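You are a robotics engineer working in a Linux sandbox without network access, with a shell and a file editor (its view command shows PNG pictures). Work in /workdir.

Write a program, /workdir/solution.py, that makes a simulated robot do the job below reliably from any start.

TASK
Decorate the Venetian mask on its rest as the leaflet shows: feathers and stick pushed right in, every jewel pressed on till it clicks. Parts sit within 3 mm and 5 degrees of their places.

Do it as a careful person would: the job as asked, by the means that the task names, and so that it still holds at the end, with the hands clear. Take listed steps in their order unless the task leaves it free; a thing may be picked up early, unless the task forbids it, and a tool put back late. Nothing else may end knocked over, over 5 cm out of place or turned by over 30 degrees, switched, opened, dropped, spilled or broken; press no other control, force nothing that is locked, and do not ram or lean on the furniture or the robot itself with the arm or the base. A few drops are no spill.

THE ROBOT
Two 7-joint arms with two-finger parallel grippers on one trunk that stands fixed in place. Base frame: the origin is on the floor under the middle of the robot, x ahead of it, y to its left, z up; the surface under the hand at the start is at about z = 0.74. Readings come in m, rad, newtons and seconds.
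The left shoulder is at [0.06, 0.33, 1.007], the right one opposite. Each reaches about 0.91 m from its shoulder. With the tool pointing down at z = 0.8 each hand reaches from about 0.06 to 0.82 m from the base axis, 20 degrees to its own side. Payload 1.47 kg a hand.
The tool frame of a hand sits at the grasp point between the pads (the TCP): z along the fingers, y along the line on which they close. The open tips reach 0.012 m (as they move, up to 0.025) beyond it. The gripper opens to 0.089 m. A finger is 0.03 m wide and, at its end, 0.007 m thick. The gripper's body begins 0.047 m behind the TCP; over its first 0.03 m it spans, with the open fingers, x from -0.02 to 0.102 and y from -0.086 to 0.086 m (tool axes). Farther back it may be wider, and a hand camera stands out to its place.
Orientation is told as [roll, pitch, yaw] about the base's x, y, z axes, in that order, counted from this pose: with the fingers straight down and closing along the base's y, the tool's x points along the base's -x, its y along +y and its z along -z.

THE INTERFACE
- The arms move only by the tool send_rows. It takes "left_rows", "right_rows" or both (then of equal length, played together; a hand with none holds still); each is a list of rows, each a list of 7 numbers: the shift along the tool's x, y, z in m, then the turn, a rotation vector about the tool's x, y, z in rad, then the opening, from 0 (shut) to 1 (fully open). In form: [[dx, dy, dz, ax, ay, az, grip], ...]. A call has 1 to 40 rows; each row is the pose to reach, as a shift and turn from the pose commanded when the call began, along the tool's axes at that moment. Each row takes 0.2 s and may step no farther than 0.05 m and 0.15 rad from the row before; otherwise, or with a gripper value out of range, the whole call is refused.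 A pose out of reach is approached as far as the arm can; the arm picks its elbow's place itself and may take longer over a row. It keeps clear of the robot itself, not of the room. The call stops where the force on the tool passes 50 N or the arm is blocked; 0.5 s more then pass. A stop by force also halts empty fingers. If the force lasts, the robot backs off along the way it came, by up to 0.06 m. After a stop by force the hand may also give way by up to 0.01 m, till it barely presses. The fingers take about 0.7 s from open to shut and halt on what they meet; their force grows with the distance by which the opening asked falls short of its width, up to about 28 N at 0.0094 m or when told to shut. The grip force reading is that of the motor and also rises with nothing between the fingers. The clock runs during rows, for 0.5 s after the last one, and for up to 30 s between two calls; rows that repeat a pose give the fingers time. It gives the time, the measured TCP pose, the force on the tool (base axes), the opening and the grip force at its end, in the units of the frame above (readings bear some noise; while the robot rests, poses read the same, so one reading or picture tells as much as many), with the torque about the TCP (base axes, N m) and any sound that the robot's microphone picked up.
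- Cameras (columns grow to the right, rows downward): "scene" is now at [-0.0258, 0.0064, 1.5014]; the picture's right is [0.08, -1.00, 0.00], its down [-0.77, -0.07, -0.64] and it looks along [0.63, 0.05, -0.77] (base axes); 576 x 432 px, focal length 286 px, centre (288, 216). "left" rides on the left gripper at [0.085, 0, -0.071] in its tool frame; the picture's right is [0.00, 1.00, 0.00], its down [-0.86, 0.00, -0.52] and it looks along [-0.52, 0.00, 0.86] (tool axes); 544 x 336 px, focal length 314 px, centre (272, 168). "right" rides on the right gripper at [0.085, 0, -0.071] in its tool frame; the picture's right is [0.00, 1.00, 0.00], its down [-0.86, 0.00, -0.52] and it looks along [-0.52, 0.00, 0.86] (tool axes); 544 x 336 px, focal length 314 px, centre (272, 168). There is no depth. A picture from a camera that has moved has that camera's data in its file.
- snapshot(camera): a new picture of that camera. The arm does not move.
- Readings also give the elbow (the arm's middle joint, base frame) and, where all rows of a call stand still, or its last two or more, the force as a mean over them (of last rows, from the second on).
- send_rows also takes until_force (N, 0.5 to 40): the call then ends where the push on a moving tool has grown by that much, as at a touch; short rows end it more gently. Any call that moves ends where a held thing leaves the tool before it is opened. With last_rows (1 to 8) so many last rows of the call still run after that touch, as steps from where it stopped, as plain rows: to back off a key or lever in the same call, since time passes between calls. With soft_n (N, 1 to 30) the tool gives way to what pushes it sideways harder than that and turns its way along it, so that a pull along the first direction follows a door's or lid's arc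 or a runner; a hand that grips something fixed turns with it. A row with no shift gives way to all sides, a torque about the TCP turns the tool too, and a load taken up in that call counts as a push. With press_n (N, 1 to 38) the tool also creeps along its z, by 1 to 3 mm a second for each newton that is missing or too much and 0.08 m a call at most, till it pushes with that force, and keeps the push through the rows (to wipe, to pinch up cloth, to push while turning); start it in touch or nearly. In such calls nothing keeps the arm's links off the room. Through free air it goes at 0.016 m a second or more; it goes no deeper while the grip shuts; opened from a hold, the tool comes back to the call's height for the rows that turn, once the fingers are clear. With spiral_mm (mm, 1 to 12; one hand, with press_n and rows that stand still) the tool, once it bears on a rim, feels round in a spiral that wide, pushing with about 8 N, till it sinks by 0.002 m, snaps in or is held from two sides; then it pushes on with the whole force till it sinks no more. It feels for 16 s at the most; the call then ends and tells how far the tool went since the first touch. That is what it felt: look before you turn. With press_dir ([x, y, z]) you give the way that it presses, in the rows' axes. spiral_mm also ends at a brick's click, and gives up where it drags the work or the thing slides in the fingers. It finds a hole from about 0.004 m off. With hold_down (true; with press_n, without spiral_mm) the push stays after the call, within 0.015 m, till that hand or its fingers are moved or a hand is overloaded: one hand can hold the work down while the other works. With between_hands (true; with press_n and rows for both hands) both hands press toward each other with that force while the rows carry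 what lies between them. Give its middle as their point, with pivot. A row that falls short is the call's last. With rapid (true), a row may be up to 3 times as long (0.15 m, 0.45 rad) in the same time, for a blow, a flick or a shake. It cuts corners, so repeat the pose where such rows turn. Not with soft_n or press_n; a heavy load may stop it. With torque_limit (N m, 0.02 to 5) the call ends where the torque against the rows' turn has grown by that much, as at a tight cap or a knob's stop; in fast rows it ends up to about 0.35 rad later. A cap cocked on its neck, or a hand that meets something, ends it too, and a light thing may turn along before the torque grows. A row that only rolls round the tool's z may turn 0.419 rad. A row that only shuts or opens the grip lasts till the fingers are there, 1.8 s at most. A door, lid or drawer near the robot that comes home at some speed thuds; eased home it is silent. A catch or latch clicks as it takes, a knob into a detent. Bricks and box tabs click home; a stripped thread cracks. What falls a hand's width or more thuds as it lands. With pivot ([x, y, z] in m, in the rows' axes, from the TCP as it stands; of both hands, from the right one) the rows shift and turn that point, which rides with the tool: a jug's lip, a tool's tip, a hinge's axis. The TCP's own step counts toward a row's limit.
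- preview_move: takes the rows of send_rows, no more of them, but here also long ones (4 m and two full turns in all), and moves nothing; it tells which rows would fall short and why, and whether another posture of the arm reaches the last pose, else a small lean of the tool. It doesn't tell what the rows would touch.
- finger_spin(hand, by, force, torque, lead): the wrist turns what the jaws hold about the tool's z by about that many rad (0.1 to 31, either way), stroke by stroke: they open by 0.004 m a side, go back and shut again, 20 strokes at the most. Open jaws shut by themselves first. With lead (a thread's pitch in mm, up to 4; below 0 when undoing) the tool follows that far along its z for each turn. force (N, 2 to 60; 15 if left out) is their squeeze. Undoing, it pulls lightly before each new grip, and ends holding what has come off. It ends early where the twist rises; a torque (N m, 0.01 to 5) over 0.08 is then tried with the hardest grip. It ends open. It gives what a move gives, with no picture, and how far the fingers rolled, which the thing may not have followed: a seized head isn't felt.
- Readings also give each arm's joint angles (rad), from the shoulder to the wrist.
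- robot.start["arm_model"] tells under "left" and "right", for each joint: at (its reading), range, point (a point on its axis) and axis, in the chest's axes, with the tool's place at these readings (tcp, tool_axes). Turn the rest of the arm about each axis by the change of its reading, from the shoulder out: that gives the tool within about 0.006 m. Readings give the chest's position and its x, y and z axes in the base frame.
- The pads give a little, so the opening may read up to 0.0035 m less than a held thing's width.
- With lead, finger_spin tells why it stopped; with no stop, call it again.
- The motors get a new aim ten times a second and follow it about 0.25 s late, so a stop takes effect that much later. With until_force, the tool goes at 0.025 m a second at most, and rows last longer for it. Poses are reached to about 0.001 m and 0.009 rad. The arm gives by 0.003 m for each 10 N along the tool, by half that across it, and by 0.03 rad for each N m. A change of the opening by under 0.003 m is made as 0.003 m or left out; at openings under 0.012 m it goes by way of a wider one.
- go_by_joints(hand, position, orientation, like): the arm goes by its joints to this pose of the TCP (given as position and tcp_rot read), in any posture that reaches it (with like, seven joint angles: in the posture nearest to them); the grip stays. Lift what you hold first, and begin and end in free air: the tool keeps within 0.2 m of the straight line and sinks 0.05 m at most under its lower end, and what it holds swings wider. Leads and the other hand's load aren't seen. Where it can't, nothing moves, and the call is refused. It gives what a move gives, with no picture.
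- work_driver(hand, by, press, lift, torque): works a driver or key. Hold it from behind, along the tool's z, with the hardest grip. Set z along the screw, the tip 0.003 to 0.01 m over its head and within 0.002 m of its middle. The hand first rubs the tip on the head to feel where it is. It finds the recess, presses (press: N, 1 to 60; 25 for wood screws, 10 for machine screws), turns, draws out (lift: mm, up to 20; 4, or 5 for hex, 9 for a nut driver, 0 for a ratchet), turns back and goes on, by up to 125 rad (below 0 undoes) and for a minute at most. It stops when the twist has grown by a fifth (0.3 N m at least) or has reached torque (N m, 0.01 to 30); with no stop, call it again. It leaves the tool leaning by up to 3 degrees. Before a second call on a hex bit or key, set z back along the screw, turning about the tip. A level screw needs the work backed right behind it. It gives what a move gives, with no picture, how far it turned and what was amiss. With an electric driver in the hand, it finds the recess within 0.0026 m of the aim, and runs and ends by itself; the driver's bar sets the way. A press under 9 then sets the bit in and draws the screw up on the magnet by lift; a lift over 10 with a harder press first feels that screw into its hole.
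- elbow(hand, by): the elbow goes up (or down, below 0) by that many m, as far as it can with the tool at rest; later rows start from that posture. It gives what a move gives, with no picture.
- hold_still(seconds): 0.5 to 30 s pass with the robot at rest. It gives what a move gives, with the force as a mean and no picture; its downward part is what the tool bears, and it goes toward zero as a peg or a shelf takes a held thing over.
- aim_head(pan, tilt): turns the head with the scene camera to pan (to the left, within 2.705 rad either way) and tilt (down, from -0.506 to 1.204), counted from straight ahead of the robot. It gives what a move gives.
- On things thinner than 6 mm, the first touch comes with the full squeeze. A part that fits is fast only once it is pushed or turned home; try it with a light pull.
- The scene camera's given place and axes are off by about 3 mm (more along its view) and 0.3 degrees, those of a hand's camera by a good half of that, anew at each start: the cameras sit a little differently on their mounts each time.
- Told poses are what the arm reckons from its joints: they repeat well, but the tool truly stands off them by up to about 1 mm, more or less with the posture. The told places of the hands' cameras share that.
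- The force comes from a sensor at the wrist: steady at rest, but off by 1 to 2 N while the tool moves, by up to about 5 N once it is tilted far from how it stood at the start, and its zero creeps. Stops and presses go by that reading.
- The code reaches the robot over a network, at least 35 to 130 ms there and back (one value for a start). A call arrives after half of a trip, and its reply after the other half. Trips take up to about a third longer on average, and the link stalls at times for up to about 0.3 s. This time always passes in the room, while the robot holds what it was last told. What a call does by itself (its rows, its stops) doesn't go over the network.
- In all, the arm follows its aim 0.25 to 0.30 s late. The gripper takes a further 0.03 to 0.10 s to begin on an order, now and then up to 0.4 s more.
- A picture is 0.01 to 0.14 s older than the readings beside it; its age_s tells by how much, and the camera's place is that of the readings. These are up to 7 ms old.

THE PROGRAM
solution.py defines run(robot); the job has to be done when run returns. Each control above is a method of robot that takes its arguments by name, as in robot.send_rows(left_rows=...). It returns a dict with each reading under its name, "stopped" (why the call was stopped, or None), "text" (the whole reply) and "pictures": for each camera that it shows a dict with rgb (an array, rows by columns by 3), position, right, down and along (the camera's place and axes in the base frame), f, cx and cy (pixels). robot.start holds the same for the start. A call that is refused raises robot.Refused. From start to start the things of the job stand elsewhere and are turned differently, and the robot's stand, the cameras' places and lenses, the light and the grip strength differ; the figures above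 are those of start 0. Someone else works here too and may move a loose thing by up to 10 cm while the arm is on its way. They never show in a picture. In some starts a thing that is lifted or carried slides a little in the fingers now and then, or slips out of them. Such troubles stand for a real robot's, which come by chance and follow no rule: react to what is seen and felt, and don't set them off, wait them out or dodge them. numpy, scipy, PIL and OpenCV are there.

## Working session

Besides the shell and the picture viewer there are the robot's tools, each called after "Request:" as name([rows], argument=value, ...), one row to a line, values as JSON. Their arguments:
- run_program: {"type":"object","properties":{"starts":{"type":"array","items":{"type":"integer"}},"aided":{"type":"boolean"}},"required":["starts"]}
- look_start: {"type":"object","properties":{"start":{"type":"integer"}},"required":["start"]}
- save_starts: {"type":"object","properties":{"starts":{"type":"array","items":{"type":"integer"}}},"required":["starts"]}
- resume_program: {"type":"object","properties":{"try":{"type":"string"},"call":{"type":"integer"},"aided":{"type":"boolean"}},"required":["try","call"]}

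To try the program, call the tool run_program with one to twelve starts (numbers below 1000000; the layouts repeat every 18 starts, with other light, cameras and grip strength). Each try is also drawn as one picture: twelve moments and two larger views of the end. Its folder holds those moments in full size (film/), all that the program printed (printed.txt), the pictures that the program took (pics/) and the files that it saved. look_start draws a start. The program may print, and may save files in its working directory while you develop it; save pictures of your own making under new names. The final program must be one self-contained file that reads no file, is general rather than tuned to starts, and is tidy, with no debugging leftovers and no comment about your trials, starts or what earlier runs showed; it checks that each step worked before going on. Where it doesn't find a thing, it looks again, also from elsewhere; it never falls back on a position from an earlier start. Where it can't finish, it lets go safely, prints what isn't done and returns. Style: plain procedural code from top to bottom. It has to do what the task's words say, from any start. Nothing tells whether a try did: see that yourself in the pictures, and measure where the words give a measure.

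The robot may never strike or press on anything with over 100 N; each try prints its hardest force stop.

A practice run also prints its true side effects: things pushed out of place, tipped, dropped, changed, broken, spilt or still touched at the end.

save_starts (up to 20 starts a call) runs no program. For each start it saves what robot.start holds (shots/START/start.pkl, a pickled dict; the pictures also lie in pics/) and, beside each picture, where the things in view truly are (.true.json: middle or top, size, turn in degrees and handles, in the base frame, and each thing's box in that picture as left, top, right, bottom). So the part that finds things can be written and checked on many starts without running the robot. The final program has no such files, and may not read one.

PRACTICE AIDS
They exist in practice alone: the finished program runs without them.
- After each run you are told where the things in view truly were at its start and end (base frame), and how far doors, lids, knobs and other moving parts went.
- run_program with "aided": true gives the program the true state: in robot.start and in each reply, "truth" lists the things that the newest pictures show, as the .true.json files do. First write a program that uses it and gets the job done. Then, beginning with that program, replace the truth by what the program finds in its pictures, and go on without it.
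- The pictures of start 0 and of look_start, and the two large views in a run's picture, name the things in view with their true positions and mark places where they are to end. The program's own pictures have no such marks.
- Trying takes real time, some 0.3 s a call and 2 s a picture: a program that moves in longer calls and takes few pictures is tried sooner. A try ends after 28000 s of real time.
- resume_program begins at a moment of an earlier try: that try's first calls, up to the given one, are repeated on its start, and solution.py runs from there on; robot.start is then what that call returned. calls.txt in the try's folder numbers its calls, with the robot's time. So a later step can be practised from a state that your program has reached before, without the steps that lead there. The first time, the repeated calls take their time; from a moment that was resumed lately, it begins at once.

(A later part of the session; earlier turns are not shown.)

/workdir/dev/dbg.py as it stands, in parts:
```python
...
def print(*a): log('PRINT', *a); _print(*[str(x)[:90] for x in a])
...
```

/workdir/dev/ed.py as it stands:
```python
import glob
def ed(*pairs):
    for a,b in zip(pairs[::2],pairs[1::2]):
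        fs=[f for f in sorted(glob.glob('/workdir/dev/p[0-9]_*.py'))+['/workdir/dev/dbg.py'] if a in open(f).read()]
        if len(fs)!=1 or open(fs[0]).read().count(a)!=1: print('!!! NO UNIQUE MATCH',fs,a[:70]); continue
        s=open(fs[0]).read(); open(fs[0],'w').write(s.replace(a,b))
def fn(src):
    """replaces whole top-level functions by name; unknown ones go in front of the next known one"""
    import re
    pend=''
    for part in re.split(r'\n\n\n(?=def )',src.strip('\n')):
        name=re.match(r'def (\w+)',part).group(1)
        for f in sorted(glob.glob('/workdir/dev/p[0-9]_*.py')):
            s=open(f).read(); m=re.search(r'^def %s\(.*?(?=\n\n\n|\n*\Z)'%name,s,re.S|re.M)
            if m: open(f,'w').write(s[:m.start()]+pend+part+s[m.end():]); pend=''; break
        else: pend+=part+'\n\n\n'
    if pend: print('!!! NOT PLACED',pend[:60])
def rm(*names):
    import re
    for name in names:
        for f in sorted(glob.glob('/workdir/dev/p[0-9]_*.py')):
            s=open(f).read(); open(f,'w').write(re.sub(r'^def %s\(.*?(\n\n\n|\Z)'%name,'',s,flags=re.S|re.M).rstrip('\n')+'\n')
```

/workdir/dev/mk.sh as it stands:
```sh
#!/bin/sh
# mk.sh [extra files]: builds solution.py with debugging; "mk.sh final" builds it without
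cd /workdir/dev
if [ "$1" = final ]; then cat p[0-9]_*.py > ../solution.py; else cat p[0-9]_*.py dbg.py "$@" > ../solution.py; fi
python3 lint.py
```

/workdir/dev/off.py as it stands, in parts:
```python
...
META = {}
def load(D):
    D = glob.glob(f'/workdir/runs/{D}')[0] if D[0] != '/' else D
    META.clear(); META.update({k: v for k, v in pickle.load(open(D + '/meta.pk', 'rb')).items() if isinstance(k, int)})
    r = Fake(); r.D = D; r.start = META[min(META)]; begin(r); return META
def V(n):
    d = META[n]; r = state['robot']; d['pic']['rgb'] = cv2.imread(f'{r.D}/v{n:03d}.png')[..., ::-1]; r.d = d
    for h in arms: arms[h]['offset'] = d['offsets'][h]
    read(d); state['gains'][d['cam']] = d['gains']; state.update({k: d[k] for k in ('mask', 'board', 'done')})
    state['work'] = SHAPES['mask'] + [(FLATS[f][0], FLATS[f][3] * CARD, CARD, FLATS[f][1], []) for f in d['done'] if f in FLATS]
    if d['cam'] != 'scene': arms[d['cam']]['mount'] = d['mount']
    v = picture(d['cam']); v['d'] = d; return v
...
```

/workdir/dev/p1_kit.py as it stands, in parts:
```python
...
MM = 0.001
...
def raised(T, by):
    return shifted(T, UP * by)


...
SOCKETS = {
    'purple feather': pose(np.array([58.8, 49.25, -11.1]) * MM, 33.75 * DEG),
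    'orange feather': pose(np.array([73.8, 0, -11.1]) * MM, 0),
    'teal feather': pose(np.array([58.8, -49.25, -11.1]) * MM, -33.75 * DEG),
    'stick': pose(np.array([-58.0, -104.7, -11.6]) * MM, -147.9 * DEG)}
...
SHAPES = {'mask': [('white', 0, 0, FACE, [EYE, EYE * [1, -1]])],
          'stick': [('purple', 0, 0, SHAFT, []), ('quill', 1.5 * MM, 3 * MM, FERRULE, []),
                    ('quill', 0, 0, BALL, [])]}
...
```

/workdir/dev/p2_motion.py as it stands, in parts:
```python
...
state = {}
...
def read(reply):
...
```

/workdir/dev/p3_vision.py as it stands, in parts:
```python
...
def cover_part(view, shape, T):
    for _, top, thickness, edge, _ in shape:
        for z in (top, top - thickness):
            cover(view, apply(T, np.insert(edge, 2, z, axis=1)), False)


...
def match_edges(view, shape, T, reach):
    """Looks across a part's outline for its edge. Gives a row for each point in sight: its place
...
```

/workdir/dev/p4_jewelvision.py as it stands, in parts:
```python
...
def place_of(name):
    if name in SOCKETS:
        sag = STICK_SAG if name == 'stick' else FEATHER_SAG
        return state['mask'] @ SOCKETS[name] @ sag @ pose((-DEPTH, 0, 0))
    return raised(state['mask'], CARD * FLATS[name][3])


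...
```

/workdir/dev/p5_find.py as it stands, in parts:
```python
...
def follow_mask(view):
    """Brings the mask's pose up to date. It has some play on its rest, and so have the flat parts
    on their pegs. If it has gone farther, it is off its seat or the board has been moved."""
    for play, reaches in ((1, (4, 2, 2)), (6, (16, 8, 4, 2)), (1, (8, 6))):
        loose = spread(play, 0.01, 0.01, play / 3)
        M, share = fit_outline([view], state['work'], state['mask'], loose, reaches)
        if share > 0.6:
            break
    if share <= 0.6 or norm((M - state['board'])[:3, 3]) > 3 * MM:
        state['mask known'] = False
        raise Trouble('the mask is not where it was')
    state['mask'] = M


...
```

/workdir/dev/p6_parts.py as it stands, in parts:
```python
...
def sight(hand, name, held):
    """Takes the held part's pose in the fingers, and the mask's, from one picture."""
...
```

Request:
run_program(starts=[342,343,337,340,350,356], aided=true)

```text
start 342: the program ran to its end; ended at 1386 s after 636 calls; force stops 0; side effects: none; picture: runs/049_start342/film.png
truly, at the start (base frame, m): lilac crown middle [0.563, 0.46, 0.761], turned -90.0 degrees; pink petal middle [0.566, 0.328, 0.761], turned -90.0 degrees; left yellow brow middle [0.444, 0.465, 0.761], turned -90.0 degrees; left pink frill middle [0.466, 0.335, 0.761], turned -90.0 degrees; right yellow brow middle [0.428, -0.205, 0.761], turned -90.0 degrees; right pink frill middle [0.426, -0.075, 0.761], turned -90.0 degrees; purple feather middle [0.606, -0.148, 0.765], turned -180.0 degrees; orange feather middle [0.552, -0.205, 0.765], turned -180.0 degrees; teal feather middle [0.498, -0.148, 0.765], turned -180.0 degrees; gold stick middle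 [0.333, -0.181, 0.765], turned -180.0 degrees; red jewel middle [0.363, 0.192, 0.758], turned -90.0 degrees; green jewel middle [0.363, 0.237, 0.757], turned -90.0 degrees; blue jewel middle [0.363, 0.282, 0.757], turned -90.0 degrees; blue jewel middle [0.363, 0.327, 0.757], turned -90.0 degrees; teal jewel middle [0.37, 0.399, 0.757], turned 135.0 degrees; card mask middle [0.477, 0.13, 0.774], turned -90.0 degrees
truly, at the end (base frame, m): lilac crown middle [0.562, 0.46, 0.761], turned -90.0 degrees; pink petal middle [0.566, 0.328, 0.761], turned -90.0 degrees; left yellow brow middle [0.444, 0.465, 0.761], turned -90.0 degrees; left pink frill middle [0.466, 0.335, 0.761], turned -90.0 degrees; right yellow brow middle [0.428, -0.205, 0.761], turned -90.0 degrees; right pink frill middle [0.426, -0.075, 0.761], turned -90.0 degrees; purple feather middle [0.578, 0.209, 0.764], turned -56.0 degrees; orange feather middle [0.601, 0.13, 0.764], turned -91.0 degrees; teal feather middle [0.578, 0.053, 0.764], turned -124.0 degrees; gold stick middle [0.371, -0.003, 0.762], turned 122.0 degrees; red tape gun middle [0.487, -0.636, 0.769], turned 10.0 degrees; brown carton left bottom flap middle [0.408, -0.81, 0.748], turned to 0.0 degrees (shut 90.0, open 0.0); brown carton front bottom flap middle [0.404, -0.845, 0.742], turned to 0.0 degrees (shut 90.0, open 0.0); brown carton left wall middle [0.493, -0.81, 0.748], turned to 2.0 degrees (shut 90.0, open 0.0); brown carton middle [0.493, -0.845, 0.742], turned -90.0 degrees; brown carton left top flap middle [0.578, -0.81, 0.748], turned to 0.0 degrees (shut 90.0, open 0.0)
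truly, parts that move: brown carton left bottom flap turns from 90 (shut) to 0 (open) degrees: 0 at the start, 0 to 0 on the way, 0 at the end; brown carton front bottom flap turns from 90 (shut) to 0 (open) degrees: 0 at the start, 0 to 0 on the way, 0 at the end; brown carton left wall turns from 90 (shut) to 0 (open) degrees: 2 at the start, 2 to 2 on the way, 2 at the end; brown carton left top flap turns from 90 (shut) to 0 (open) degrees: 0 at the start, 0 to 0 on the way, 0 at the end
teal feather: provoked
teal feather: the mask is not where it was
orange feather: the mask is not where it was
orange feather: the mask is not where it was
orange feather: the mask is not where it was
orange feather: the mask is not where it was
orange feather: the mask is not where it was
orange feather: the mask is not where it was
orange feather: the mask is not where it was
orange feather: the mask is not where it was
orange feather: the mask is not where it was
orange feather: the mask is not where it was
orange feather: the mask is not where it was
orange feather: the mask is not where it was
FAILED orange feather
orange feather: the mask is not where it was
orange feather: the mask is not where it was
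orange feather: the mask is not where it was
orange feather: the mask is not where it was
orange feather: the mask is not where it was
orange feather: the mask is not where it was
orange feather: the mask is not where it was
orange feather: the mask is not where it was
orange feather: the mask is not where it was
orange feather: the mask is not where it was
orange feather: the mask is not where it was
orange feather: the mask is not where it was
FAILED orange feather
Not done: push in again the orange feather; lay on the crown; lay on the left brow; lay on

start 343: the program ran to its end; ended at 1372 s after 622 calls; force stops 0; side effects: none; picture: runs/049_start343/film.png
truly, at the start (base frame, m): lilac crown middle [0.513, 0.26, 0.761], turned -90.0 degrees; pink petal middle [0.516, 0.128, 0.761], turned -90.0 degrees; left yellow brow middle [0.394, 0.265, 0.761], turned -90.0 degrees; left pink frill middle [0.416, 0.135, 0.761], turned -90.0 degrees; right yellow brow middle [0.378, -0.405, 0.761], turned -90.0 degrees; right pink frill middle [0.376, -0.275, 0.761], turned -90.0 degrees; purple feather middle [0.556, -0.348, 0.765], turned -180.0 degrees; orange feather middle [0.502, -0.405, 0.765], turned -180.0 degrees; teal feather middle [0.448, -0.348, 0.765], turned -180.0 degrees; gold stick middle [0.283, -0.381, 0.765], turned -180.0 degrees; card mask middle [0.427, -0.07, 0.774], turned -90.0 degrees; mask work board middle [0.408, -0.07, 0.758], turned -90.0 degrees; mask leaflet middle [0.794, 0.026, 0.873], turned -102.0 degrees
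truly, at the end (base frame, m): lilac crown middle [0.513, 0.26, 0.761], turned -90.0 degrees; pink petal middle [0.516, 0.128, 0.761], turned -90.0 degrees; left yellow brow middle [0.394, 0.265, 0.761], turned -90.0 degrees; left pink frill middle [0.416, 0.135, 0.761], turned -90.0 degrees; right yellow brow middle [0.378, -0.405, 0.761], turned -90.0 degrees; right pink frill middle [0.376, -0.275, 0.761], turned -90.0 degrees; purple feather middle [0.528, 0.007, 0.764], turned -56.0 degrees; orange feather middle [0.551, -0.07, 0.764], turned -90.0 degrees; teal feather middle [0.528, -0.148, 0.764], turned -124.0 degrees; gold stick middle [0.322, -0.204, 0.762], turned 122.0 degrees; folded teal t-shirt middle [0.563, -0.604, 0.771], turned -89.0 degrees; red tape gun middle [0.437, -0.836, 0.769], turned 10.0 degrees; folded teal t-shirt middle [0.573, -0.6, 0.75], turned -91.0 degrees
teal feather: provoked
teal feather: the mask is not where it was
orange feather: the mask is not where it was
orange feather: the mask is not where it was
orange feather: the mask is not where it was
orange feather: the mask is not where it was
orange feather: the mask is not where it was
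orange feather: the mask is not where it was
orange feather: the mask is not where it was
orange feather: the mask is not where it was
orange feather: the mask is not where it was
orange feather: the mask is not where it was
orange feather: the mask is not where it was
orange feather: the mask is not where it was
FAILED orange feather
orange feather: the mask is not where it was
orange feather: the mask is not where it was
orange feather: the mask is not where it was
orange feather: the mask is not where it was
orange feather: the mask is not where it was
orange feather: the mask is not where it was
orange feather: the mask is not where it was
orange feather: the mask is not where it was
orange feather: the mask is not where it was
orange feather: the mask is not where it was
orange feather: the mask is not where it was
orange feather: the mask is not where it was
FAILED orange feather
Not done: push in again the orange feather; lay on the crown; lay on the left brow; lay on

start 337: the program ran to its end; ended at 1420 s after 632 calls; force stops 0; side effects: none; picture: runs/049_start337/film.png
truly, at the start (base frame, m): lilac crown middle [0.563, 0.41, 0.761], turned -90.0 degrees; pink petal middle [0.566, 0.278, 0.761], turned -90.0 degrees; left yellow brow middle [0.444, 0.415, 0.761], turned -90.0 degrees; left pink frill middle [0.466, 0.285, 0.761], turned -90.0 degrees; right yellow brow middle [0.428, -0.255, 0.761], turned -90.0 degrees; right pink frill middle [0.426, -0.125, 0.761], turned -90.0 degrees; purple feather middle [0.606, -0.198, 0.765], turned -180.0 degrees; orange feather middle [0.552, -0.255, 0.765], turned -180.0 degrees; teal feather middle [0.498, -0.198, 0.765], turned -180.0 degrees; gold stick middle [0.333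, -0.231, 0.765], turned -180.0 degrees; red jewel middle [0.363, 0.142, 0.758], turned -90.0 degrees; white pearl stud middle [0.289, 0.072, 0.758], turned -118.0 degrees; green jewel middle [0.363, 0.187, 0.757], turned -90.0 degrees; green jewel middle [0.296, 0.193, 0.757], turned -68.0 degrees; blue jewel middle [0.363, 0.232, 0.757], turned -90.0 degrees; blue jewel middle [0.399, 0.295, 0.757], turned 70.0 degrees
truly, at the end (base frame, m): lilac crown middle [0.562, 0.41, 0.761], turned -90.0 degrees; pink petal middle [0.566, 0.278, 0.761], turned -90.0 degrees; left yellow brow middle [0.444, 0.415, 0.761], turned -90.0 degrees; left pink frill middle [0.466, 0.285, 0.761], turned -90.0 degrees; right yellow brow middle [0.428, -0.255, 0.761], turned -90.0 degrees; right pink frill middle [0.426, -0.125, 0.761], turned -90.0 degrees; purple feather middle [0.579, 0.158, 0.764], turned -57.0 degrees; orange feather middle [0.601, 0.081, 0.764], turned -90.0 degrees; teal feather middle [0.578, 0.001, 0.764], turned -126.0 degrees; gold stick middle [0.372, -0.053, 0.762], turned 122.0 degrees; red tape gun middle [0.487, -0.686, 0.769], turned 10.0 degrees; brown carton left bottom flap middle [0.408, -0.86, 0.748], turned to 0.0 degrees (shut 90.0, open 0.0); brown carton front bottom flap middle [0.405, -0.895, 0.742], turned to 0.0 degrees (shut 90.0, open 0.0); brown carton left wall middle [0.493, -0.86, 0.748], turned to 2.0 degrees (shut 90.0, open 0.0); folded teal t-shirt middle [0.613, -0.454, 0.771], turned -89.0 degrees; folded teal t-shirt middle [0.623, -0.45, 0.75], turned -91.0 degrees
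truly, parts that move: brown carton left bottom flap turns from 90 (shut) to 0 (open) degrees: 0 at the start, 0 to 0 on the way, 0 at the end; brown carton front bottom flap turns from 90 (shut) to 0 (open) degrees: 0 at the start, 0 to 0 on the way, 0 at the end; brown carton left wall turns from 90 (shut) to 0 (open) degrees: 2 at the start, 2 to 2 on the way, 2 at the end
stick: provoked
stick: the mask is not where it was
orange feather: the mask is not where it was
orange feather: the mask is not where it was
orange feather: the mask is not where it was
orange feather: the mask is not where it was
orange feather: the mask is not where it was
orange feather: the mask is not where it was
orange feather: the mask is not where it was
orange feather: the mask is not where it was
orange feather: the mask is not where it was
orange feather: the mask is not where it was
orange feather: the mask is not where it was
orange feather: the mask is not where it was
FAILED orange feather
orange feather: the mask is not where it was
orange feather: the mask is not where it was
orange feather: the mask is not where it was
orange feather: the mask is not where it was
orange feather: the mask is not where it was
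orange feather: the mask is not where it was
orange feather: the mask is not where it was
orange feather: the mask is not where it was
orange feather: the mask is not where it was
orange feather: the mask is not where it was
orange feather: the mask is not where it was
orange feather: the mask is not where it was
FAILED orange feather
Not done: push in again the orange feather; lay on the crown; lay on the left brow; lay on

start 340: the program ran to its end; ended at 1169 s after 532 calls; force stops 0; side effects: none; picture: runs/049_start340/film.png
truly, at the start (base frame, m): lilac crown middle [0.513, 0.26, 0.761], turned -90.0 degrees; pink petal middle [0.516, 0.128, 0.761], turned -90.0 degrees; left yellow brow middle [0.394, 0.265, 0.761], turned -90.0 degrees; left pink frill middle [0.416, 0.135, 0.761], turned -90.0 degrees; right yellow brow middle [0.378, -0.405, 0.761], turned -90.0 degrees; right pink frill middle [0.376, -0.275, 0.761], turned -90.0 degrees; purple feather middle [0.556, -0.348, 0.765], turned -180.0 degrees; orange feather middle [0.502, -0.405, 0.765], turned -180.0 degrees; teal feather middle [0.448, -0.348, 0.765], turned -180.0 degrees; gold stick middle [0.283, -0.381, 0.765], turned -180.0 degrees; card mask middle [0.427, -0.07, 0.774], turned -90.0 degrees; mask work board middle [0.408, -0.07, 0.758], turned -90.0 degrees; mask leaflet middle [0.73, -0.121, 0.873], turned -89.0 degrees
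truly, at the end (base frame, m): lilac crown middle [0.512, 0.26, 0.761], turned -90.0 degrees; pink petal middle [0.516, 0.128, 0.761], turned -90.0 degrees; left yellow brow middle [0.394, 0.265, 0.761], turned -90.0 degrees; left pink frill middle [0.416, 0.135, 0.761], turned -90.0 degrees; right yellow brow middle [0.378, -0.405, 0.761], turned -90.0 degrees; right pink frill middle [0.376, -0.275, 0.761], turned -90.0 degrees; purple feather middle [0.529, 0.012, 0.763], turned -54.0 degrees; orange feather middle [0.551, -0.07, 0.764], turned -90.0 degrees; teal feather middle [0.528, -0.148, 0.764], turned -124.0 degrees; gold stick middle [0.322, -0.204, 0.762], turned 122.0 degrees; folded teal t-shirt middle [0.563, -0.604, 0.771], turned -89.0 degrees; red tape gun middle [0.437, -0.836, 0.769], turned 10.0 degrees; folded teal t-shirt middle [0.573, -0.6, 0.75], turned -91.0 degrees
orange feather: provoked
orange feather: the mask is not where it was
orange feather: the mask is not where it was
orange feather: the mask is not where it was
orange feather: the mask is not where it was
orange feather: the mask is not where it was
orange feather: the mask is not where it was
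orange feather: the mask is not where it was
orange feather: the mask is not where it was
orange feather: the mask is not where it was
orange feather: the mask is not where it was
orange feather: the mask is not where it was
FAILED orange feather
orange feather: the mask is not where it was
orange feather: the mask is not where it was
orange feather: the mask is not where it was
orange feather: the mask is not where it was
orange feather: the mask is not where it was
orange feather: the mask is not where it was
orange feather: the mask is not where it was
orange feather: the mask is not where it was
orange feather: the mask is not where it was
orange feather: the mask is not where it was
orange feather: the mask is not where it was
orange feather: the mask is not where it was
FAILED orange feather
Not done: put in the orange feather; check the seat of the mask; push in again the purple

start 350: the program ran to its end; ended at 1544 s after 665 calls; force stops 0; side effects: none; picture: runs/049_start350/film.png
truly, at the start (base frame, m): lilac crown middle [0.613, 0.36, 0.761], turned -90.0 degrees; pink petal middle [0.616, 0.228, 0.761], turned -90.0 degrees; left yellow brow middle [0.494, 0.365, 0.761], turned -90.0 degrees; left pink frill middle [0.516, 0.235, 0.761], turned -90.0 degrees; right yellow brow middle [0.478, -0.305, 0.761], turned -90.0 degrees; right pink frill middle [0.476, -0.175, 0.761], turned -90.0 degrees; purple feather middle [0.656, -0.248, 0.765], turned -180.0 degrees; orange feather middle [0.602, -0.305, 0.765], turned -180.0 degrees; teal feather middle [0.548, -0.248, 0.765], turned -180.0 degrees; gold stick middle [0.383, -0.281, 0.765], turned -180.0 degrees; red jewel middle [0.413, 0.092, 0.758], turned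 -90.0 degrees; white pearl stud middle [0.382, 0.038, 0.758], turned -109.0 degrees; green jewel middle [0.413, 0.137, 0.757], turned -90.0 degrees; green jewel middle [0.372, 0.114, 0.757], turned -102.0 degrees; blue jewel middle [0.413, 0.182, 0.757], turned -90.0 degrees; blue jewel middle [0.368, 0.182, 0.757], turned -90.0 degrees
truly, at the end (base frame, m): lilac crown middle [0.612, 0.36, 0.761], turned -90.0 degrees; pink petal middle [0.616, 0.228, 0.761], turned -90.0 degrees; left yellow brow middle [0.494, 0.365, 0.761], turned -90.0 degrees; left pink frill middle [0.515, 0.235, 0.761], turned -90.0 degrees; right yellow brow middle [0.478, -0.305, 0.761], turned -90.0 degrees; right pink frill middle [0.476, -0.175, 0.761], turned -90.0 degrees; purple feather middle [0.628, 0.109, 0.764], turned -56.0 degrees; orange feather middle [0.651, 0.031, 0.764], turned -90.0 degrees; teal feather middle [0.627, -0.048, 0.764], turned -125.0 degrees; gold stick middle [0.422, -0.104, 0.762], turned 122.0 degrees; red tape gun middle [0.537, -0.736, 0.769], turned 10.0 degrees; brown carton left bottom flap middle [0.458, -0.91, 0.748], turned to 0.0 degrees (shut 90.0, open 0.0); folded teal t-shirt middle [0.663, -0.504, 0.771], turned -89.0 degrees
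truly, parts that move: brown carton left bottom flap turns from 90 (shut) to 0 (open) degrees: 0 at the start, 0 to 0 on the way, 0 at the end
teal feather: provoked
stick: the mask is not where it was
orange feather: the mask is not where it was
orange feather: the mask is not where it was
orange feather: the mask is not where it was
orange feather: the mask is not where it was
orange feather: the mask is not where it was
orange feather: the mask is not where it was
orange feather: the mask is not where it was
orange feather: the mask is not where it was
orange feather: the mask is not where it was
orange feather: the mask is not where it was
orange feather: the mask is not where it was
orange feather: the mask is not where it was
FAILED orange feather
orange feather: the mask is not where it was
orange feather: the mask is not where it was
orange feather: the mask is not where it was
orange feather: the mask is not where it was
orange feather: the mask is not where it was
orange feather: the mask is not where it was
orange feather: the mask is not where it was
orange feather: the mask is not where it was
orange feather: the mask is not where it was
orange feather: the mask is not where it was
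orange feather: the mask is not where it was
orange feather: the mask is not where it was
FAILED orange feather
Not done: push in again the orange feather; lay on the crown; lay on the left brow; lay on

start 356: the program ran to its end; ended at 1387 s after 645 calls; force stops 0; side effects: none; picture: runs/049_start356/film.png
truly, at the start (base frame, m): lilac crown middle [0.563, 0.41, 0.761], turned -90.0 degrees; pink petal middle [0.566, 0.278, 0.761], turned -90.0 degrees; left yellow brow middle [0.444, 0.415, 0.761], turned -90.0 degrees; left pink frill middle [0.466, 0.285, 0.761], turned -90.0 degrees; right yellow brow middle [0.428, -0.255, 0.761], turned -90.0 degrees; right pink frill middle [0.426, -0.125, 0.761], turned -90.0 degrees; purple feather middle [0.606, -0.198, 0.765], turned 180.0 degrees; orange feather middle [0.552, -0.255, 0.765], turned 180.0 degrees; teal feather middle [0.498, -0.198, 0.765], turned 180.0 degrees; gold stick middle [0.333, -0.231, 0.765], turned -180.0 degrees; red jewel middle [0.343, 0.13, 0.758], turned 126.0 degrees; green jewel middle [0.363, 0.187, 0.757], turned -90.0 degrees; green jewel middle [0.318, 0.187, 0.757], turned -90.0 degrees; blue jewel middle [0.363, 0.232, 0.757], turned -90.0 degrees; blue jewel middle [0.377, 0.311, 0.757], turned -96.0 degrees; teal jewel middle [0.367, 0.384, 0.757], turned 9.0 degrees
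truly, at the end (base frame, m): lilac crown middle [0.563, 0.41, 0.761], turned -90.0 degrees; pink petal middle [0.566, 0.278, 0.761], turned -90.0 degrees; left yellow brow middle [0.444, 0.415, 0.761], turned -90.0 degrees; left pink frill middle [0.466, 0.285, 0.761], turned -90.0 degrees; right yellow brow middle [0.428, -0.255, 0.761], turned -90.0 degrees; right pink frill middle [0.426, -0.125, 0.761], turned -90.0 degrees; purple feather middle [0.578, 0.158, 0.764], turned -57.0 degrees; orange feather middle [0.601, 0.081, 0.764], turned -90.0 degrees; teal feather middle [0.578, 0.003, 0.764], turned -123.0 degrees; gold stick middle [0.372, -0.054, 0.762], turned 122.0 degrees; red tape gun middle [0.487, -0.686, 0.769], turned 10.0 degrees; brown carton left bottom flap middle [0.408, -0.86, 0.748], turned to 0.0 degrees (shut 90.0, open 0.0); brown carton front bottom flap middle [0.404, -0.895, 0.742], turned to 0.0 degrees (shut 90.0, open 0.0); brown carton left wall middle [0.493, -0.86, 0.748], turned to 2.0 degrees (shut 90.0, open 0.0); folded teal t-shirt middle [0.613, -0.455, 0.771], turned -89.0 degrees; folded teal t-shirt middle [0.623, -0.451, 0.75], turned -91.0 degrees
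truly, parts that move: brown carton left bottom flap turns from 90 (shut) to 0 (open) degrees: 0 at the start, 0 to 0 on the way, 0 at the end; brown carton front bottom flap turns from 90 (shut) to 0 (open) degrees: 0 at the start, 0 to 0 on the way, 0 at the end; brown carton left wall turns from 90 (shut) to 0 (open) degrees: 2 at the start, 2 to 2 on the way, 2 at the end
stick: provoked
stick: the mask is not where it was
purple feather: the mask is not where it was
orange feather: the mask is not where it was
orange feather: the mask is not where it was
orange feather: the mask is not where it was
orange feather: the mask is not where it was
orange feather: the mask is not where it was
orange feather: the mask is not where it was
orange feather: the mask is not where it was
orange feather: the mask is not where it was
orange feather: the mask is not where it was
orange feather: the mask is not where it was
orange feather: the mask is not where it was
orange feather: the mask is not where it was
FAILED orange feather
orange feather: the mask is not where it was
orange feather: the mask is not where it was
orange feather: the mask is not where it was
orange feather: the mask is not where it was
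orange feather: the mask is not where it was
orange feather: the mask is not where it was
orange feather: the mask is not where it was
orange feather: the mask is not where it was
orange feather: the mask is not where it was
orange feather: the mask is not where it was
orange feather: the mask is not where it was
orange feather: the mask is not where it was
FAILED orange feather
Not done: push in again the orange feather; lay on the crown; lay on the left brow; lay on
```

```bash
cd /workdir/runs; grep -n -B12 -m1 "PRINT orange feather: the mask" 049_start343/log.txt | cut -c1-150; echo; grep -n -B8 -m1 "PRINT purple feather: the mask" 049_start356/log.txt | cut -c1-150; echo; for s in 342 343 337 340 350 356; do echo == $s; grep -A22 AGAIN 049_start$s/log.txt | grep -v -E "truth|mv " | cut -c1-120 | tail -12; done
```

```text
222-[206]   fit orange feather 1 0.86 (55.6 0.3 -11.0 -0.0 2.0 -0.5)
223-[206]   fit work 1 1.00 (-0.6 0.3 -0.0 -0.0 0.0 0.4)
224-[206]   CHECK orange feather (4.3 -1.5 0.0 -0.0 0.0 -0.9)
225-[206]       truth orange feather (127.6 -0.3 -13.9) -90.0 3
226-[206]       truth card mask (-0.4 -0.3 -2.9) -90.0 0
227-[209]     mv r 2.5 (149.3 1.9 6.7) F (-0.5 -0.5 1.5) w 45.2 
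228-[210]   take right (149.2 1.9 6.5 0.1 -8.3 0.4) off (-0.8 0.6 0.5) w 28.8 29.3 19.9
229-[211]     mv r 2.5 (147.2 2.0 6.9) F (-0.6 0.1 1.5) w 29.3 T
230-[215]   fit orange feather 1 0.89 (54.4 0.1 -11.6 0.0 1.5 0.6)
231-[215]   fit work 1 0.00 (-0.6 0.3 -0.0 -0.0 0.0 0.4)
232-[215]   fit work 1 0.00 (-0.6 0.3 -0.0 -0.0 0.0 0.4)
233-[215]   fit work 1 0.00 (-0.6 0.3 -0.0 -0.0 0.0 0.4)
234:[215] PRINT orange feather: the mask is not where it was

201-[179]       truth purple feather (101.7 80.0 -12.7) -55.0 2
202-[182]     mv l 2.5 (121.1 92.2 6.4) F (-0.9 -0.4 0.1) w 45.1 
203-[183]   take left (121.2 92.2 6.3 0.2 -8.0 33.9) off (0.2 1.0 0.2) w 28.8 29.3 16.5
204-[184]     mv l 2.5 (119.5 91.1 6.6) F (0.3 0.0 0.1) w 29.3 T
205-[188]   fit purple feather 1 0.97 (40.7 37.5 -11.5 0.0 1.5 34.2)
206-[188]   fit work 1 0.60 (-0.3 0.1 -0.0 -0.0 0.0 0.2)
207-[188]   fit work 1 0.60 (-0.9 -0.8 -0.0 -0.0 0.0 -0.3)
208-[188]   fit work 1 0.60 (-0.3 0.1 -0.0 -0.0 0.0 0.2)
209:[188] PRINT purple feather: the mask is not where it was

== 342
[177]   search stick 0.34 (-36.0 -92.0 -13.0 0.0 0.0 -148.3)
[177]   fit stick 1 0.43 (-38.3 -90.6 -12.7 0.0 2.5 -147.5)
[177]   search stick 0.34 (-36.0 -92.0 -13.0 0.0 0.0 -148.3)
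[177]   fit stick 1 0.43 (-35.6 -91.3 -6.5 0.0 4.3 -148.1)
[177]   search stick 0.24 (-12.6 -84.4 7.0 0.0 0.0 -148.3)
[177]   fit stick 1 0.36 (-16.8 -84.4 7.8 0.0 3.7 -148.0)
[179]   fit stick 2 0.41 (-37.8 -91.3 -10.8 -0.0 3.2 -147.9)
[179]   fit stick 1 0.38 (-37.8 -91.3 -12.0 0.0 -0.0 -147.9)
[184]   take left (-100.9 -131.3 7.7 0.1 0.2 -147.8) off (0.5 -0.2 -0.1) w 8.5 8.8 20.9
[190]   fit stick 1 0.43 (-38.5 -92.0 -11.1 0.0 2.9 -147.9)
[190]   fit work 1 0.78 (-0.3 1.0 -0.0 0.0 -0.0 0.2)
[190]   CHECK stick (0.2 -0.1 0.0 0.0 -0.0 -0.3)
== 343
[157]   search stick 0.34 (-37.3 -91.4 -12.7 0.0 0.0 -148.3)
[157]   fit stick 1 0.41 (-39.0 -90.8 -12.4 0.0 2.2 -147.6)
[157]   search stick 0.34 (-37.3 -91.4 -12.7 0.0 0.0 -148.3)
[157]   fit stick 1 0.42 (-36.0 -92.0 -4.1 -0.0 5.0 -148.6)
[157]   search stick 0.24 (-14.2 -84.1 7.3 0.0 0.0 -148.3)
[157]   fit stick 1 0.33 (-17.7 -84.7 8.0 0.0 3.4 -148.1)
[159]   fit stick 2 0.41 (-38.6 -91.5 -10.1 -0.0 3.1 -148.0)
[159]   fit stick 1 0.32 (-39.0 -91.6 -12.0 0.0 0.0 -148.0)
[164]   take right (-102.1 -130.9 8.0 -0.1 -0.2 -147.8) off (0.5 0.5 0.2) w 8.5 8.7 8.6
[169]   fit stick 1 0.46 (-39.2 -92.1 -11.2 0.0 2.8 -147.2)
[169]   fit work 1 0.71 (-0.5 0.7 0.0 -0.0 0.0 0.2)
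[169]   CHECK stick (0.5 0.6 -0.0 -0.0 -0.1 0.5)
== 337
[155]   fit stick 1 0.33 (-176.9 -180.2 -12.6 0.0 -0.1 32.9)
[155]   search stick 0.31 (-176.3 -182.3 -13.0 0.0 0.0 34.2)
[155]   fit stick 1 0.34 (-175.6 -180.8 -8.6 -0.0 0.8 33.2)
[155]   search stick 0.22 (-17.0 -81.0 7.0 0.0 0.0 -145.8)
[155]   fit stick 1 0.31 (-19.5 -85.1 7.2 -0.1 3.6 -148.2)
[158]   fit stick 2 0.33 (-177.9 -178.1 -20.5 0.0 -3.4 31.9)
[158]   fit stick 1 0.34 (-177.7 -178.4 -12.0 0.0 -0.0 32.1)
[163]   take right (-109.3 -135.7 8.5 -0.1 -0.1 -147.8) off (0.2 -0.1 0.7) w 8.5 8.9 21.5
[168]   fit stick 1 0.43 (-40.0 -92.0 -10.6 0.0 3.2 -147.8)
[168]   fit work 1 0.80 (-0.7 0.1 -0.0 0.0 -0.0 -0.3)
[168]   CHECK stick (0.1 0.4 0.0 -0.0 0.3 0.5)
[172]   take right (-104.5 -132.4 5.2 0.1 2.9 -148.2) off (-0.1 -0.2 0.2) w 8.5 8.9 21.1
== 340
[312]   fit stick 1 0.30 (-173.5 -180.4 -13.0 0.0 0.0 33.9)
[314]   search stick 0.45 (-171.5 -172.4 -13.0 0.0 0.0 30.9)
[314]   fit stick 1 0.39 (-171.6 -173.6 -12.4 -0.0 -0.4 31.7)
[314]   search stick 0.45 (-171.5 -172.4 -13.0 0.0 0.0 30.9)
[314]   fit stick 1 0.39 (-172.8 -173.9 -11.3 -0.0 -0.4 31.6)
[314]   search stick 0.32 (-193.6 -179.9 7.0 0.0 0.0 30.9)
[314]   fit stick 1 0.36 (-189.6 -179.0 6.4 0.0 1.2 31.3)
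[316]   fit stick 2 0.37 (-169.5 -174.2 -18.4 -0.0 -2.9 32.3)
[316]   fit stick 1 0.37 (-169.1 -173.8 -12.0 -0.0 -0.0 32.3)
[321]   take right (-101.1 -130.4 8.0 0.0 -0.1 -147.9) off (0.0 0.4 0.2) w 8.5 8.8 21.0
[326]   fit stick 1 0.46 (-38.7 -91.6 -11.1 -0.0 2.9 -147.7)
[326]   fit work 1 0.81 (-0.4 1.1 0.0 -0.0 -0.0 0.3)
== 350
[172]   fit stick 1 0.38 (-176.9 -179.3 -12.9 -0.0 -0.0 32.8)
[172]   search stick 0.34 (-177.9 -177.5 -13.0 0.0 0.0 31.7)
[172]   fit stick 1 0.39 (-176.6 -178.9 -13.6 -0.0 -0.7 32.6)
[172]   search stick 0.23 (-13.9 -82.9 7.0 0.0 0.0 -148.3)
[172]   fit stick 1 0.37 (-18.2 -84.2 8.3 -0.0 3.6 -148.4)
[175]   fit stick 2 0.35 (-177.9 -177.6 -20.7 0.0 -3.3 31.9)
[175]   fit stick 1 0.32 (-178.0 -177.6 -20.7 0.0 -3.3 31.9)
[180]   take right (-110.3 -135.9 3.9 -0.1 3.2 -148.2) off (0.4 -0.2 0.1) w 8.5 8.8 21.6
[185]   fit stick 1 0.47 (-39.7 -91.3 -11.2 -0.0 2.8 -147.9)
[185]   fit work 1 0.80 (-1.1 1.5 -0.0 0.0 0.0 0.3)
[185]   CHECK stick (0.4 -0.6 0.0 0.0 -0.1 -0.3)
[189]   take right (-103.5 -132.0 4.7 0.2 3.0 -147.7) off (0.2 0.1 -0.3) w 8.5 8.8 21.2
== 356
[151]   fit stick 1 0.35 (-175.7 -180.0 -12.1 0.0 0.1 33.1)
[151]   search stick 0.32 (-177.1 -178.1 -13.0 0.0 0.0 31.7)
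[151]   fit stick 1 0.35 (-174.5 -179.8 -10.4 -0.0 -0.3 33.0)
[151]   search stick 0.23 (-17.7 -79.6 7.0 0.0 0.0 -145.3)
[151]   fit stick 1 0.35 (-18.8 -83.9 6.6 -0.1 2.6 -147.7)
[154]   fit stick 2 0.34 (-176.3 -178.2 -19.4 0.0 -3.1 32.3)
[154]   fit stick 1 0.34 (-176.3 -178.2 -12.0 -0.0 -0.0 32.3)
[159]   take right (-107.9 -134.9 7.8 0.0 0.1 -147.8) off (0.4 0.3 -0.0) w 8.5 8.9 20.6
[164]   fit stick 1 0.44 (-38.8 -91.8 -11.3 0.0 2.7 -147.7)
[164]   fit work 1 0.75 (0.0 0.7 -0.0 0.0 -0.0 0.1)
[164]   CHECK stick (0.3 -0.2 0.0 0.0 -0.2 0.1)
[168]   take right (-102.9 -132.5 4.6 -0.1 2.9 -147.8) off (-0.0 -0.0 -0.4) w 8.5 8.9 21.9
```

```bash
cd /workdir/dev; cat > c91.py <<'E'
exec(open('off.py').read())
from collections import defaultdict
for run in ('048_start347','048_start358','049_start343','049_start356','049_start340'):
    load(run); res=defaultdict(list)
    for k in sorted(META):
        d=META[k]
        if d['where']!='check_part': continue
        v=V(k); n=d['name']; cover_part(v,SHAPES[n],place_of(n))
        res[n+('+' if 'crown' in d['done'] and n in SOCKETS else '')].append(len(match_edges(v,state['work'],state['mask'],2)))
    print(run); [print('  ',n,r[:9]) for n,r in res.items()]
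E
python3 c91.py
```

```text
048_start347
   purple feather [165]
   orange feather [140]
   teal feather [162]
   stick [160]
   crown [233]
   left brow [247]
   right brow [247]
   left frill [462]
   right frill [480]
   petal [977]
   purple feather+ [261, 85, 94]
   orange feather+ [146, 39]
   teal feather+ [248, 91]
   stick+ [84, 108]
048_start358
   purple feather [176]
   orange feather [144]
   teal feather [177]
   stick [169]
   crown [234]
   left brow [249]
   right brow [256]
   left frill [459]
   right frill [488]
   petal [980]
   purple feather+ [262, 97, 96]
   orange feather+ [183, 67]
   teal feather+ [277, 136]
   stick+ [102, 124]
049_start343
   purple feather [171, 96, 16, 19]
   orange feather [142, 42, 0, 43, 0, 40, 0, 44, 0]
   teal feather [96, 97, 21, 97, 15]
   stick [156, 30, 47, 34, 48]
049_start356
   purple feather [169, 89, 17, 94, 15]
   orange feather [140, 40, 0, 43, 0, 42, 0, 44, 0]
   teal feather [173, 95, 15, 17, 15]
   stick [38, 40, 51, 39, 49, 40, 50]
049_start340
   purple feather [176]
   orange feather [50, 49, 0, 50, 0, 50, 0, 48, 0]
   teal feather [173]
   stick [165, 42, 54]
```

```bash
cd /workdir/dev; cat > e24.py <<'E'
from ed import *
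ed("""    for play, reaches in ((1, (4, 2, 2)), (6, (16, 8, 4, 2)), (1, (8, 6))):
""","""    if len(match_edges(view, state['work'], state['mask'], 2)) < 25:  # It is hardly in sight.
        return
    for play, reaches in ((1, (4, 2, 2)), (6, (16, 8, 4, 2)), (1, (8, 6))):
""")
E
python3 e24.py; cat > c92.py <<'E'
exec(open('off.py').read())
# fewest mask points in sight in the other users of follow_mask
for run in ('048_start347','048_start358'):
    load(run); lo={}
    for k in sorted(META):
        d=META[k]
        if d['where'] not in ('sight','bring_jewel'): continue
        v=V(k); n=d['name']
        if n in SHAPES: cover_part(v,SHAPES[n],raised(place_of(n),20*MM))
        lo[d['where']]=min(lo.get(d['where'],(999,)),(len(match_edges(v,state['work'],state['mask'],2)),n))
    print(run,lo)
E
python3 c92.py; ./mk.sh x11.py
```

```text
048_start347 {'sight': (44, 'stick'), 'bring_jewel': (459, 'left cheek')}
048_start358 {'sight': (50, 'stick'), 'bring_jewel': (464, 'right cheek')}
1925 lines
```

Request:
run_program(starts=[343,356,340], aided=true)

```text
start 343: the program ran to its end; ended at 505 s after 249 calls; force stops 0; side effects: none; picture: runs/050_start343/film.png
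truly, at the start (base frame, m): lilac crown middle [0.513, 0.26, 0.761], turned -90.0 degrees; pink petal middle [0.516, 0.128, 0.761], turned -90.0 degrees; left yellow brow middle [0.394, 0.265, 0.761], turned -90.0 degrees; left pink frill middle [0.416, 0.135, 0.761], turned -90.0 degrees; right yellow brow middle [0.378, -0.405, 0.761], turned -90.0 degrees; right pink frill middle [0.376, -0.275, 0.761], turned -90.0 degrees; purple feather middle [0.556, -0.348, 0.765], turned -180.0 degrees; orange feather middle [0.502, -0.405, 0.765], turned -180.0 degrees; teal feather middle [0.448, -0.348, 0.765], turned -180.0 degrees; gold stick middle [0.283, -0.381, 0.765], turned -180.0 degrees; card mask middle [0.427, -0.07, 0.774], turned -90.0 degrees; mask work board middle [0.408, -0.07, 0.758], turned -90.0 degrees; mask leaflet middle [0.794, 0.026, 0.873], turned -102.0 degrees
truly, at the end (base frame, m): lilac crown middle [0.513, 0.26, 0.761], turned -90.0 degrees; pink petal middle [0.516, 0.128, 0.761], turned -90.0 degrees; left yellow brow middle [0.394, 0.265, 0.761], turned -90.0 degrees; left pink frill middle [0.416, 0.135, 0.761], turned -90.0 degrees; right yellow brow middle [0.378, -0.405, 0.761], turned -90.0 degrees; right pink frill middle [0.376, -0.275, 0.761], turned -90.0 degrees; purple feather middle [0.529, 0.009, 0.764], turned -56.0 degrees; orange feather middle [0.553, -0.069, 0.764], turned -90.0 degrees; teal feather middle [0.529, -0.147, 0.764], turned -124.0 degrees; gold stick middle [0.323, -0.202, 0.762], turned 122.0 degrees; folded teal t-shirt middle [0.563, -0.604, 0.771], turned -89.0 degrees; red tape gun middle [0.437, -0.836, 0.769], turned 10.0 degrees; folded teal t-shirt middle [0.573, -0.6, 0.75], turned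 -91.0 degrees
teal feather: provoked
teal feather: the mask is not where it was
The mask is decorated.

start 356: the program ran to its end; ended at 469 s after 236 calls; force stops 0; side effects: none; picture: runs/050_start356/film.png
truly, at the start (base frame, m): lilac crown middle [0.563, 0.41, 0.761], turned -90.0 degrees; pink petal middle [0.566, 0.278, 0.761], turned -90.0 degrees; left yellow brow middle [0.444, 0.415, 0.761], turned -90.0 degrees; left pink frill middle [0.466, 0.285, 0.761], turned -90.0 degrees; right yellow brow middle [0.428, -0.255, 0.761], turned -90.0 degrees; right pink frill middle [0.426, -0.125, 0.761], turned -90.0 degrees; purple feather middle [0.606, -0.198, 0.765], turned 180.0 degrees; orange feather middle [0.552, -0.255, 0.765], turned 180.0 degrees; teal feather middle [0.498, -0.198, 0.765], turned 180.0 degrees; gold stick middle [0.333, -0.231, 0.765], turned -180.0 degrees; red jewel middle [0.343, 0.13, 0.758], turned 126.0 degrees; green jewel middle [0.363, 0.187, 0.757], turned -90.0 degrees; green jewel middle [0.318, 0.187, 0.757], turned -90.0 degrees; blue jewel middle [0.363, 0.232, 0.757], turned -90.0 degrees; blue jewel middle [0.377, 0.311, 0.757], turned -96.0 degrees; teal jewel middle [0.367, 0.384, 0.757], turned 9.0 degrees
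truly, at the end (base frame, m): lilac crown middle [0.563, 0.41, 0.761], turned -90.0 degrees; pink petal middle [0.566, 0.278, 0.761], turned -90.0 degrees; left yellow brow middle [0.444, 0.415, 0.761], turned -90.0 degrees; left pink frill middle [0.466, 0.285, 0.761], turned -90.0 degrees; right yellow brow middle [0.428, -0.255, 0.761], turned -90.0 degrees; right pink frill middle [0.426, -0.125, 0.761], turned -90.0 degrees; purple feather middle [0.579, 0.158, 0.764], turned -56.0 degrees; orange feather middle [0.602, 0.08, 0.764], turned -90.0 degrees; teal feather middle [0.578, 0.002, 0.764], turned -125.0 degrees; gold stick middle [0.373, -0.053, 0.762], turned 123.0 degrees; red tape gun middle [0.487, -0.686, 0.769], turned 10.0 degrees; brown carton left bottom flap middle [0.408, -0.86, 0.748], turned to 0.0 degrees (shut 90.0, open 0.0); brown carton front bottom flap middle [0.404, -0.895, 0.742], turned to 0.0 degrees (shut 90.0, open 0.0); brown carton left wall middle [0.493, -0.86, 0.748], turned to 2.0 degrees (shut 90.0, open 0.0); folded teal t-shirt middle [0.613, -0.455, 0.771], turned -89.0 degrees; folded teal t-shirt middle [0.623, -0.451, 0.75], turned -91.0 degrees
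truly, parts that move: brown carton left bottom flap turns from 90 (shut) to 0 (open) degrees: 0 at the start, 0 to 0 on the way, 0 at the end; brown carton front bottom flap turns from 90 (shut) to 0 (open) degrees: 0 at the start, 0 to 0 on the way, 0 at the end; brown carton left wall turns from 90 (shut) to 0 (open) degrees: 2 at the start, 2 to 2 on the way, 2 at the end
stick: provoked
stick: the mask is not where it was
The mask is decorated.

start 340: the program ran to its end; ended at 512 s after 252 calls; force stops 0; side effects: none; picture: runs/050_start340/film.png
truly, at the start (base frame, m): lilac crown middle [0.513, 0.26, 0.761], turned -90.0 degrees; pink petal middle [0.516, 0.128, 0.761], turned -90.0 degrees; left yellow brow middle [0.394, 0.265, 0.761], turned -90.0 degrees; left pink frill middle [0.416, 0.135, 0.761], turned -90.0 degrees; right yellow brow middle [0.378, -0.405, 0.761], turned -90.0 degrees; right pink frill middle [0.376, -0.275, 0.761], turned -90.0 degrees; purple feather middle [0.556, -0.348, 0.765], turned -180.0 degrees; orange feather middle [0.502, -0.405, 0.765], turned -180.0 degrees; teal feather middle [0.448, -0.348, 0.765], turned -180.0 degrees; gold stick middle [0.283, -0.381, 0.765], turned -180.0 degrees; card mask middle [0.427, -0.07, 0.774], turned -90.0 degrees; mask work board middle [0.408, -0.07, 0.758], turned -90.0 degrees; mask leaflet middle [0.73, -0.121, 0.873], turned -89.0 degrees
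truly, at the end (base frame, m): lilac crown middle [0.512, 0.26, 0.761], turned -90.0 degrees; pink petal middle [0.516, 0.128, 0.761], turned -90.0 degrees; left yellow brow middle [0.394, 0.265, 0.761], turned -90.0 degrees; left pink frill middle [0.416, 0.135, 0.761], turned -90.0 degrees; right yellow brow middle [0.378, -0.405, 0.761], turned -90.0 degrees; right pink frill middle [0.376, -0.275, 0.761], turned -90.0 degrees; purple feather middle [0.528, 0.009, 0.764], turned -56.0 degrees; orange feather middle [0.552, -0.069, 0.764], turned -89.0 degrees; teal feather middle [0.528, -0.147, 0.764], turned -124.0 degrees; gold stick middle [0.323, -0.203, 0.762], turned 122.0 degrees; folded teal t-shirt middle [0.563, -0.604, 0.771], turned -89.0 degrees; red tape gun middle [0.437, -0.836, 0.769], turned 10.0 degrees; folded teal t-shirt middle [0.573, -0.6, 0.75], turned -91.0 degrees
orange feather: provoked
orange feather: the mask is not where it was
The mask is decorated.
```

```bash
cd /workdir/dev; ./mk.sh final; awk 'length>100' p*.py; grep -n -E "truth|pickle|open\(|imwrite|log\(" ../solution.py; cp ../solution.py final_051.py; mkdir -p bak17; cp p*.py bak17/
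```

```text
1809 lines
738:    tone = np.dstack([rgb / rgb.sum(2, keepdims=True) / 0.025, np.log(rgb.sum(2)) / 0.2])
```

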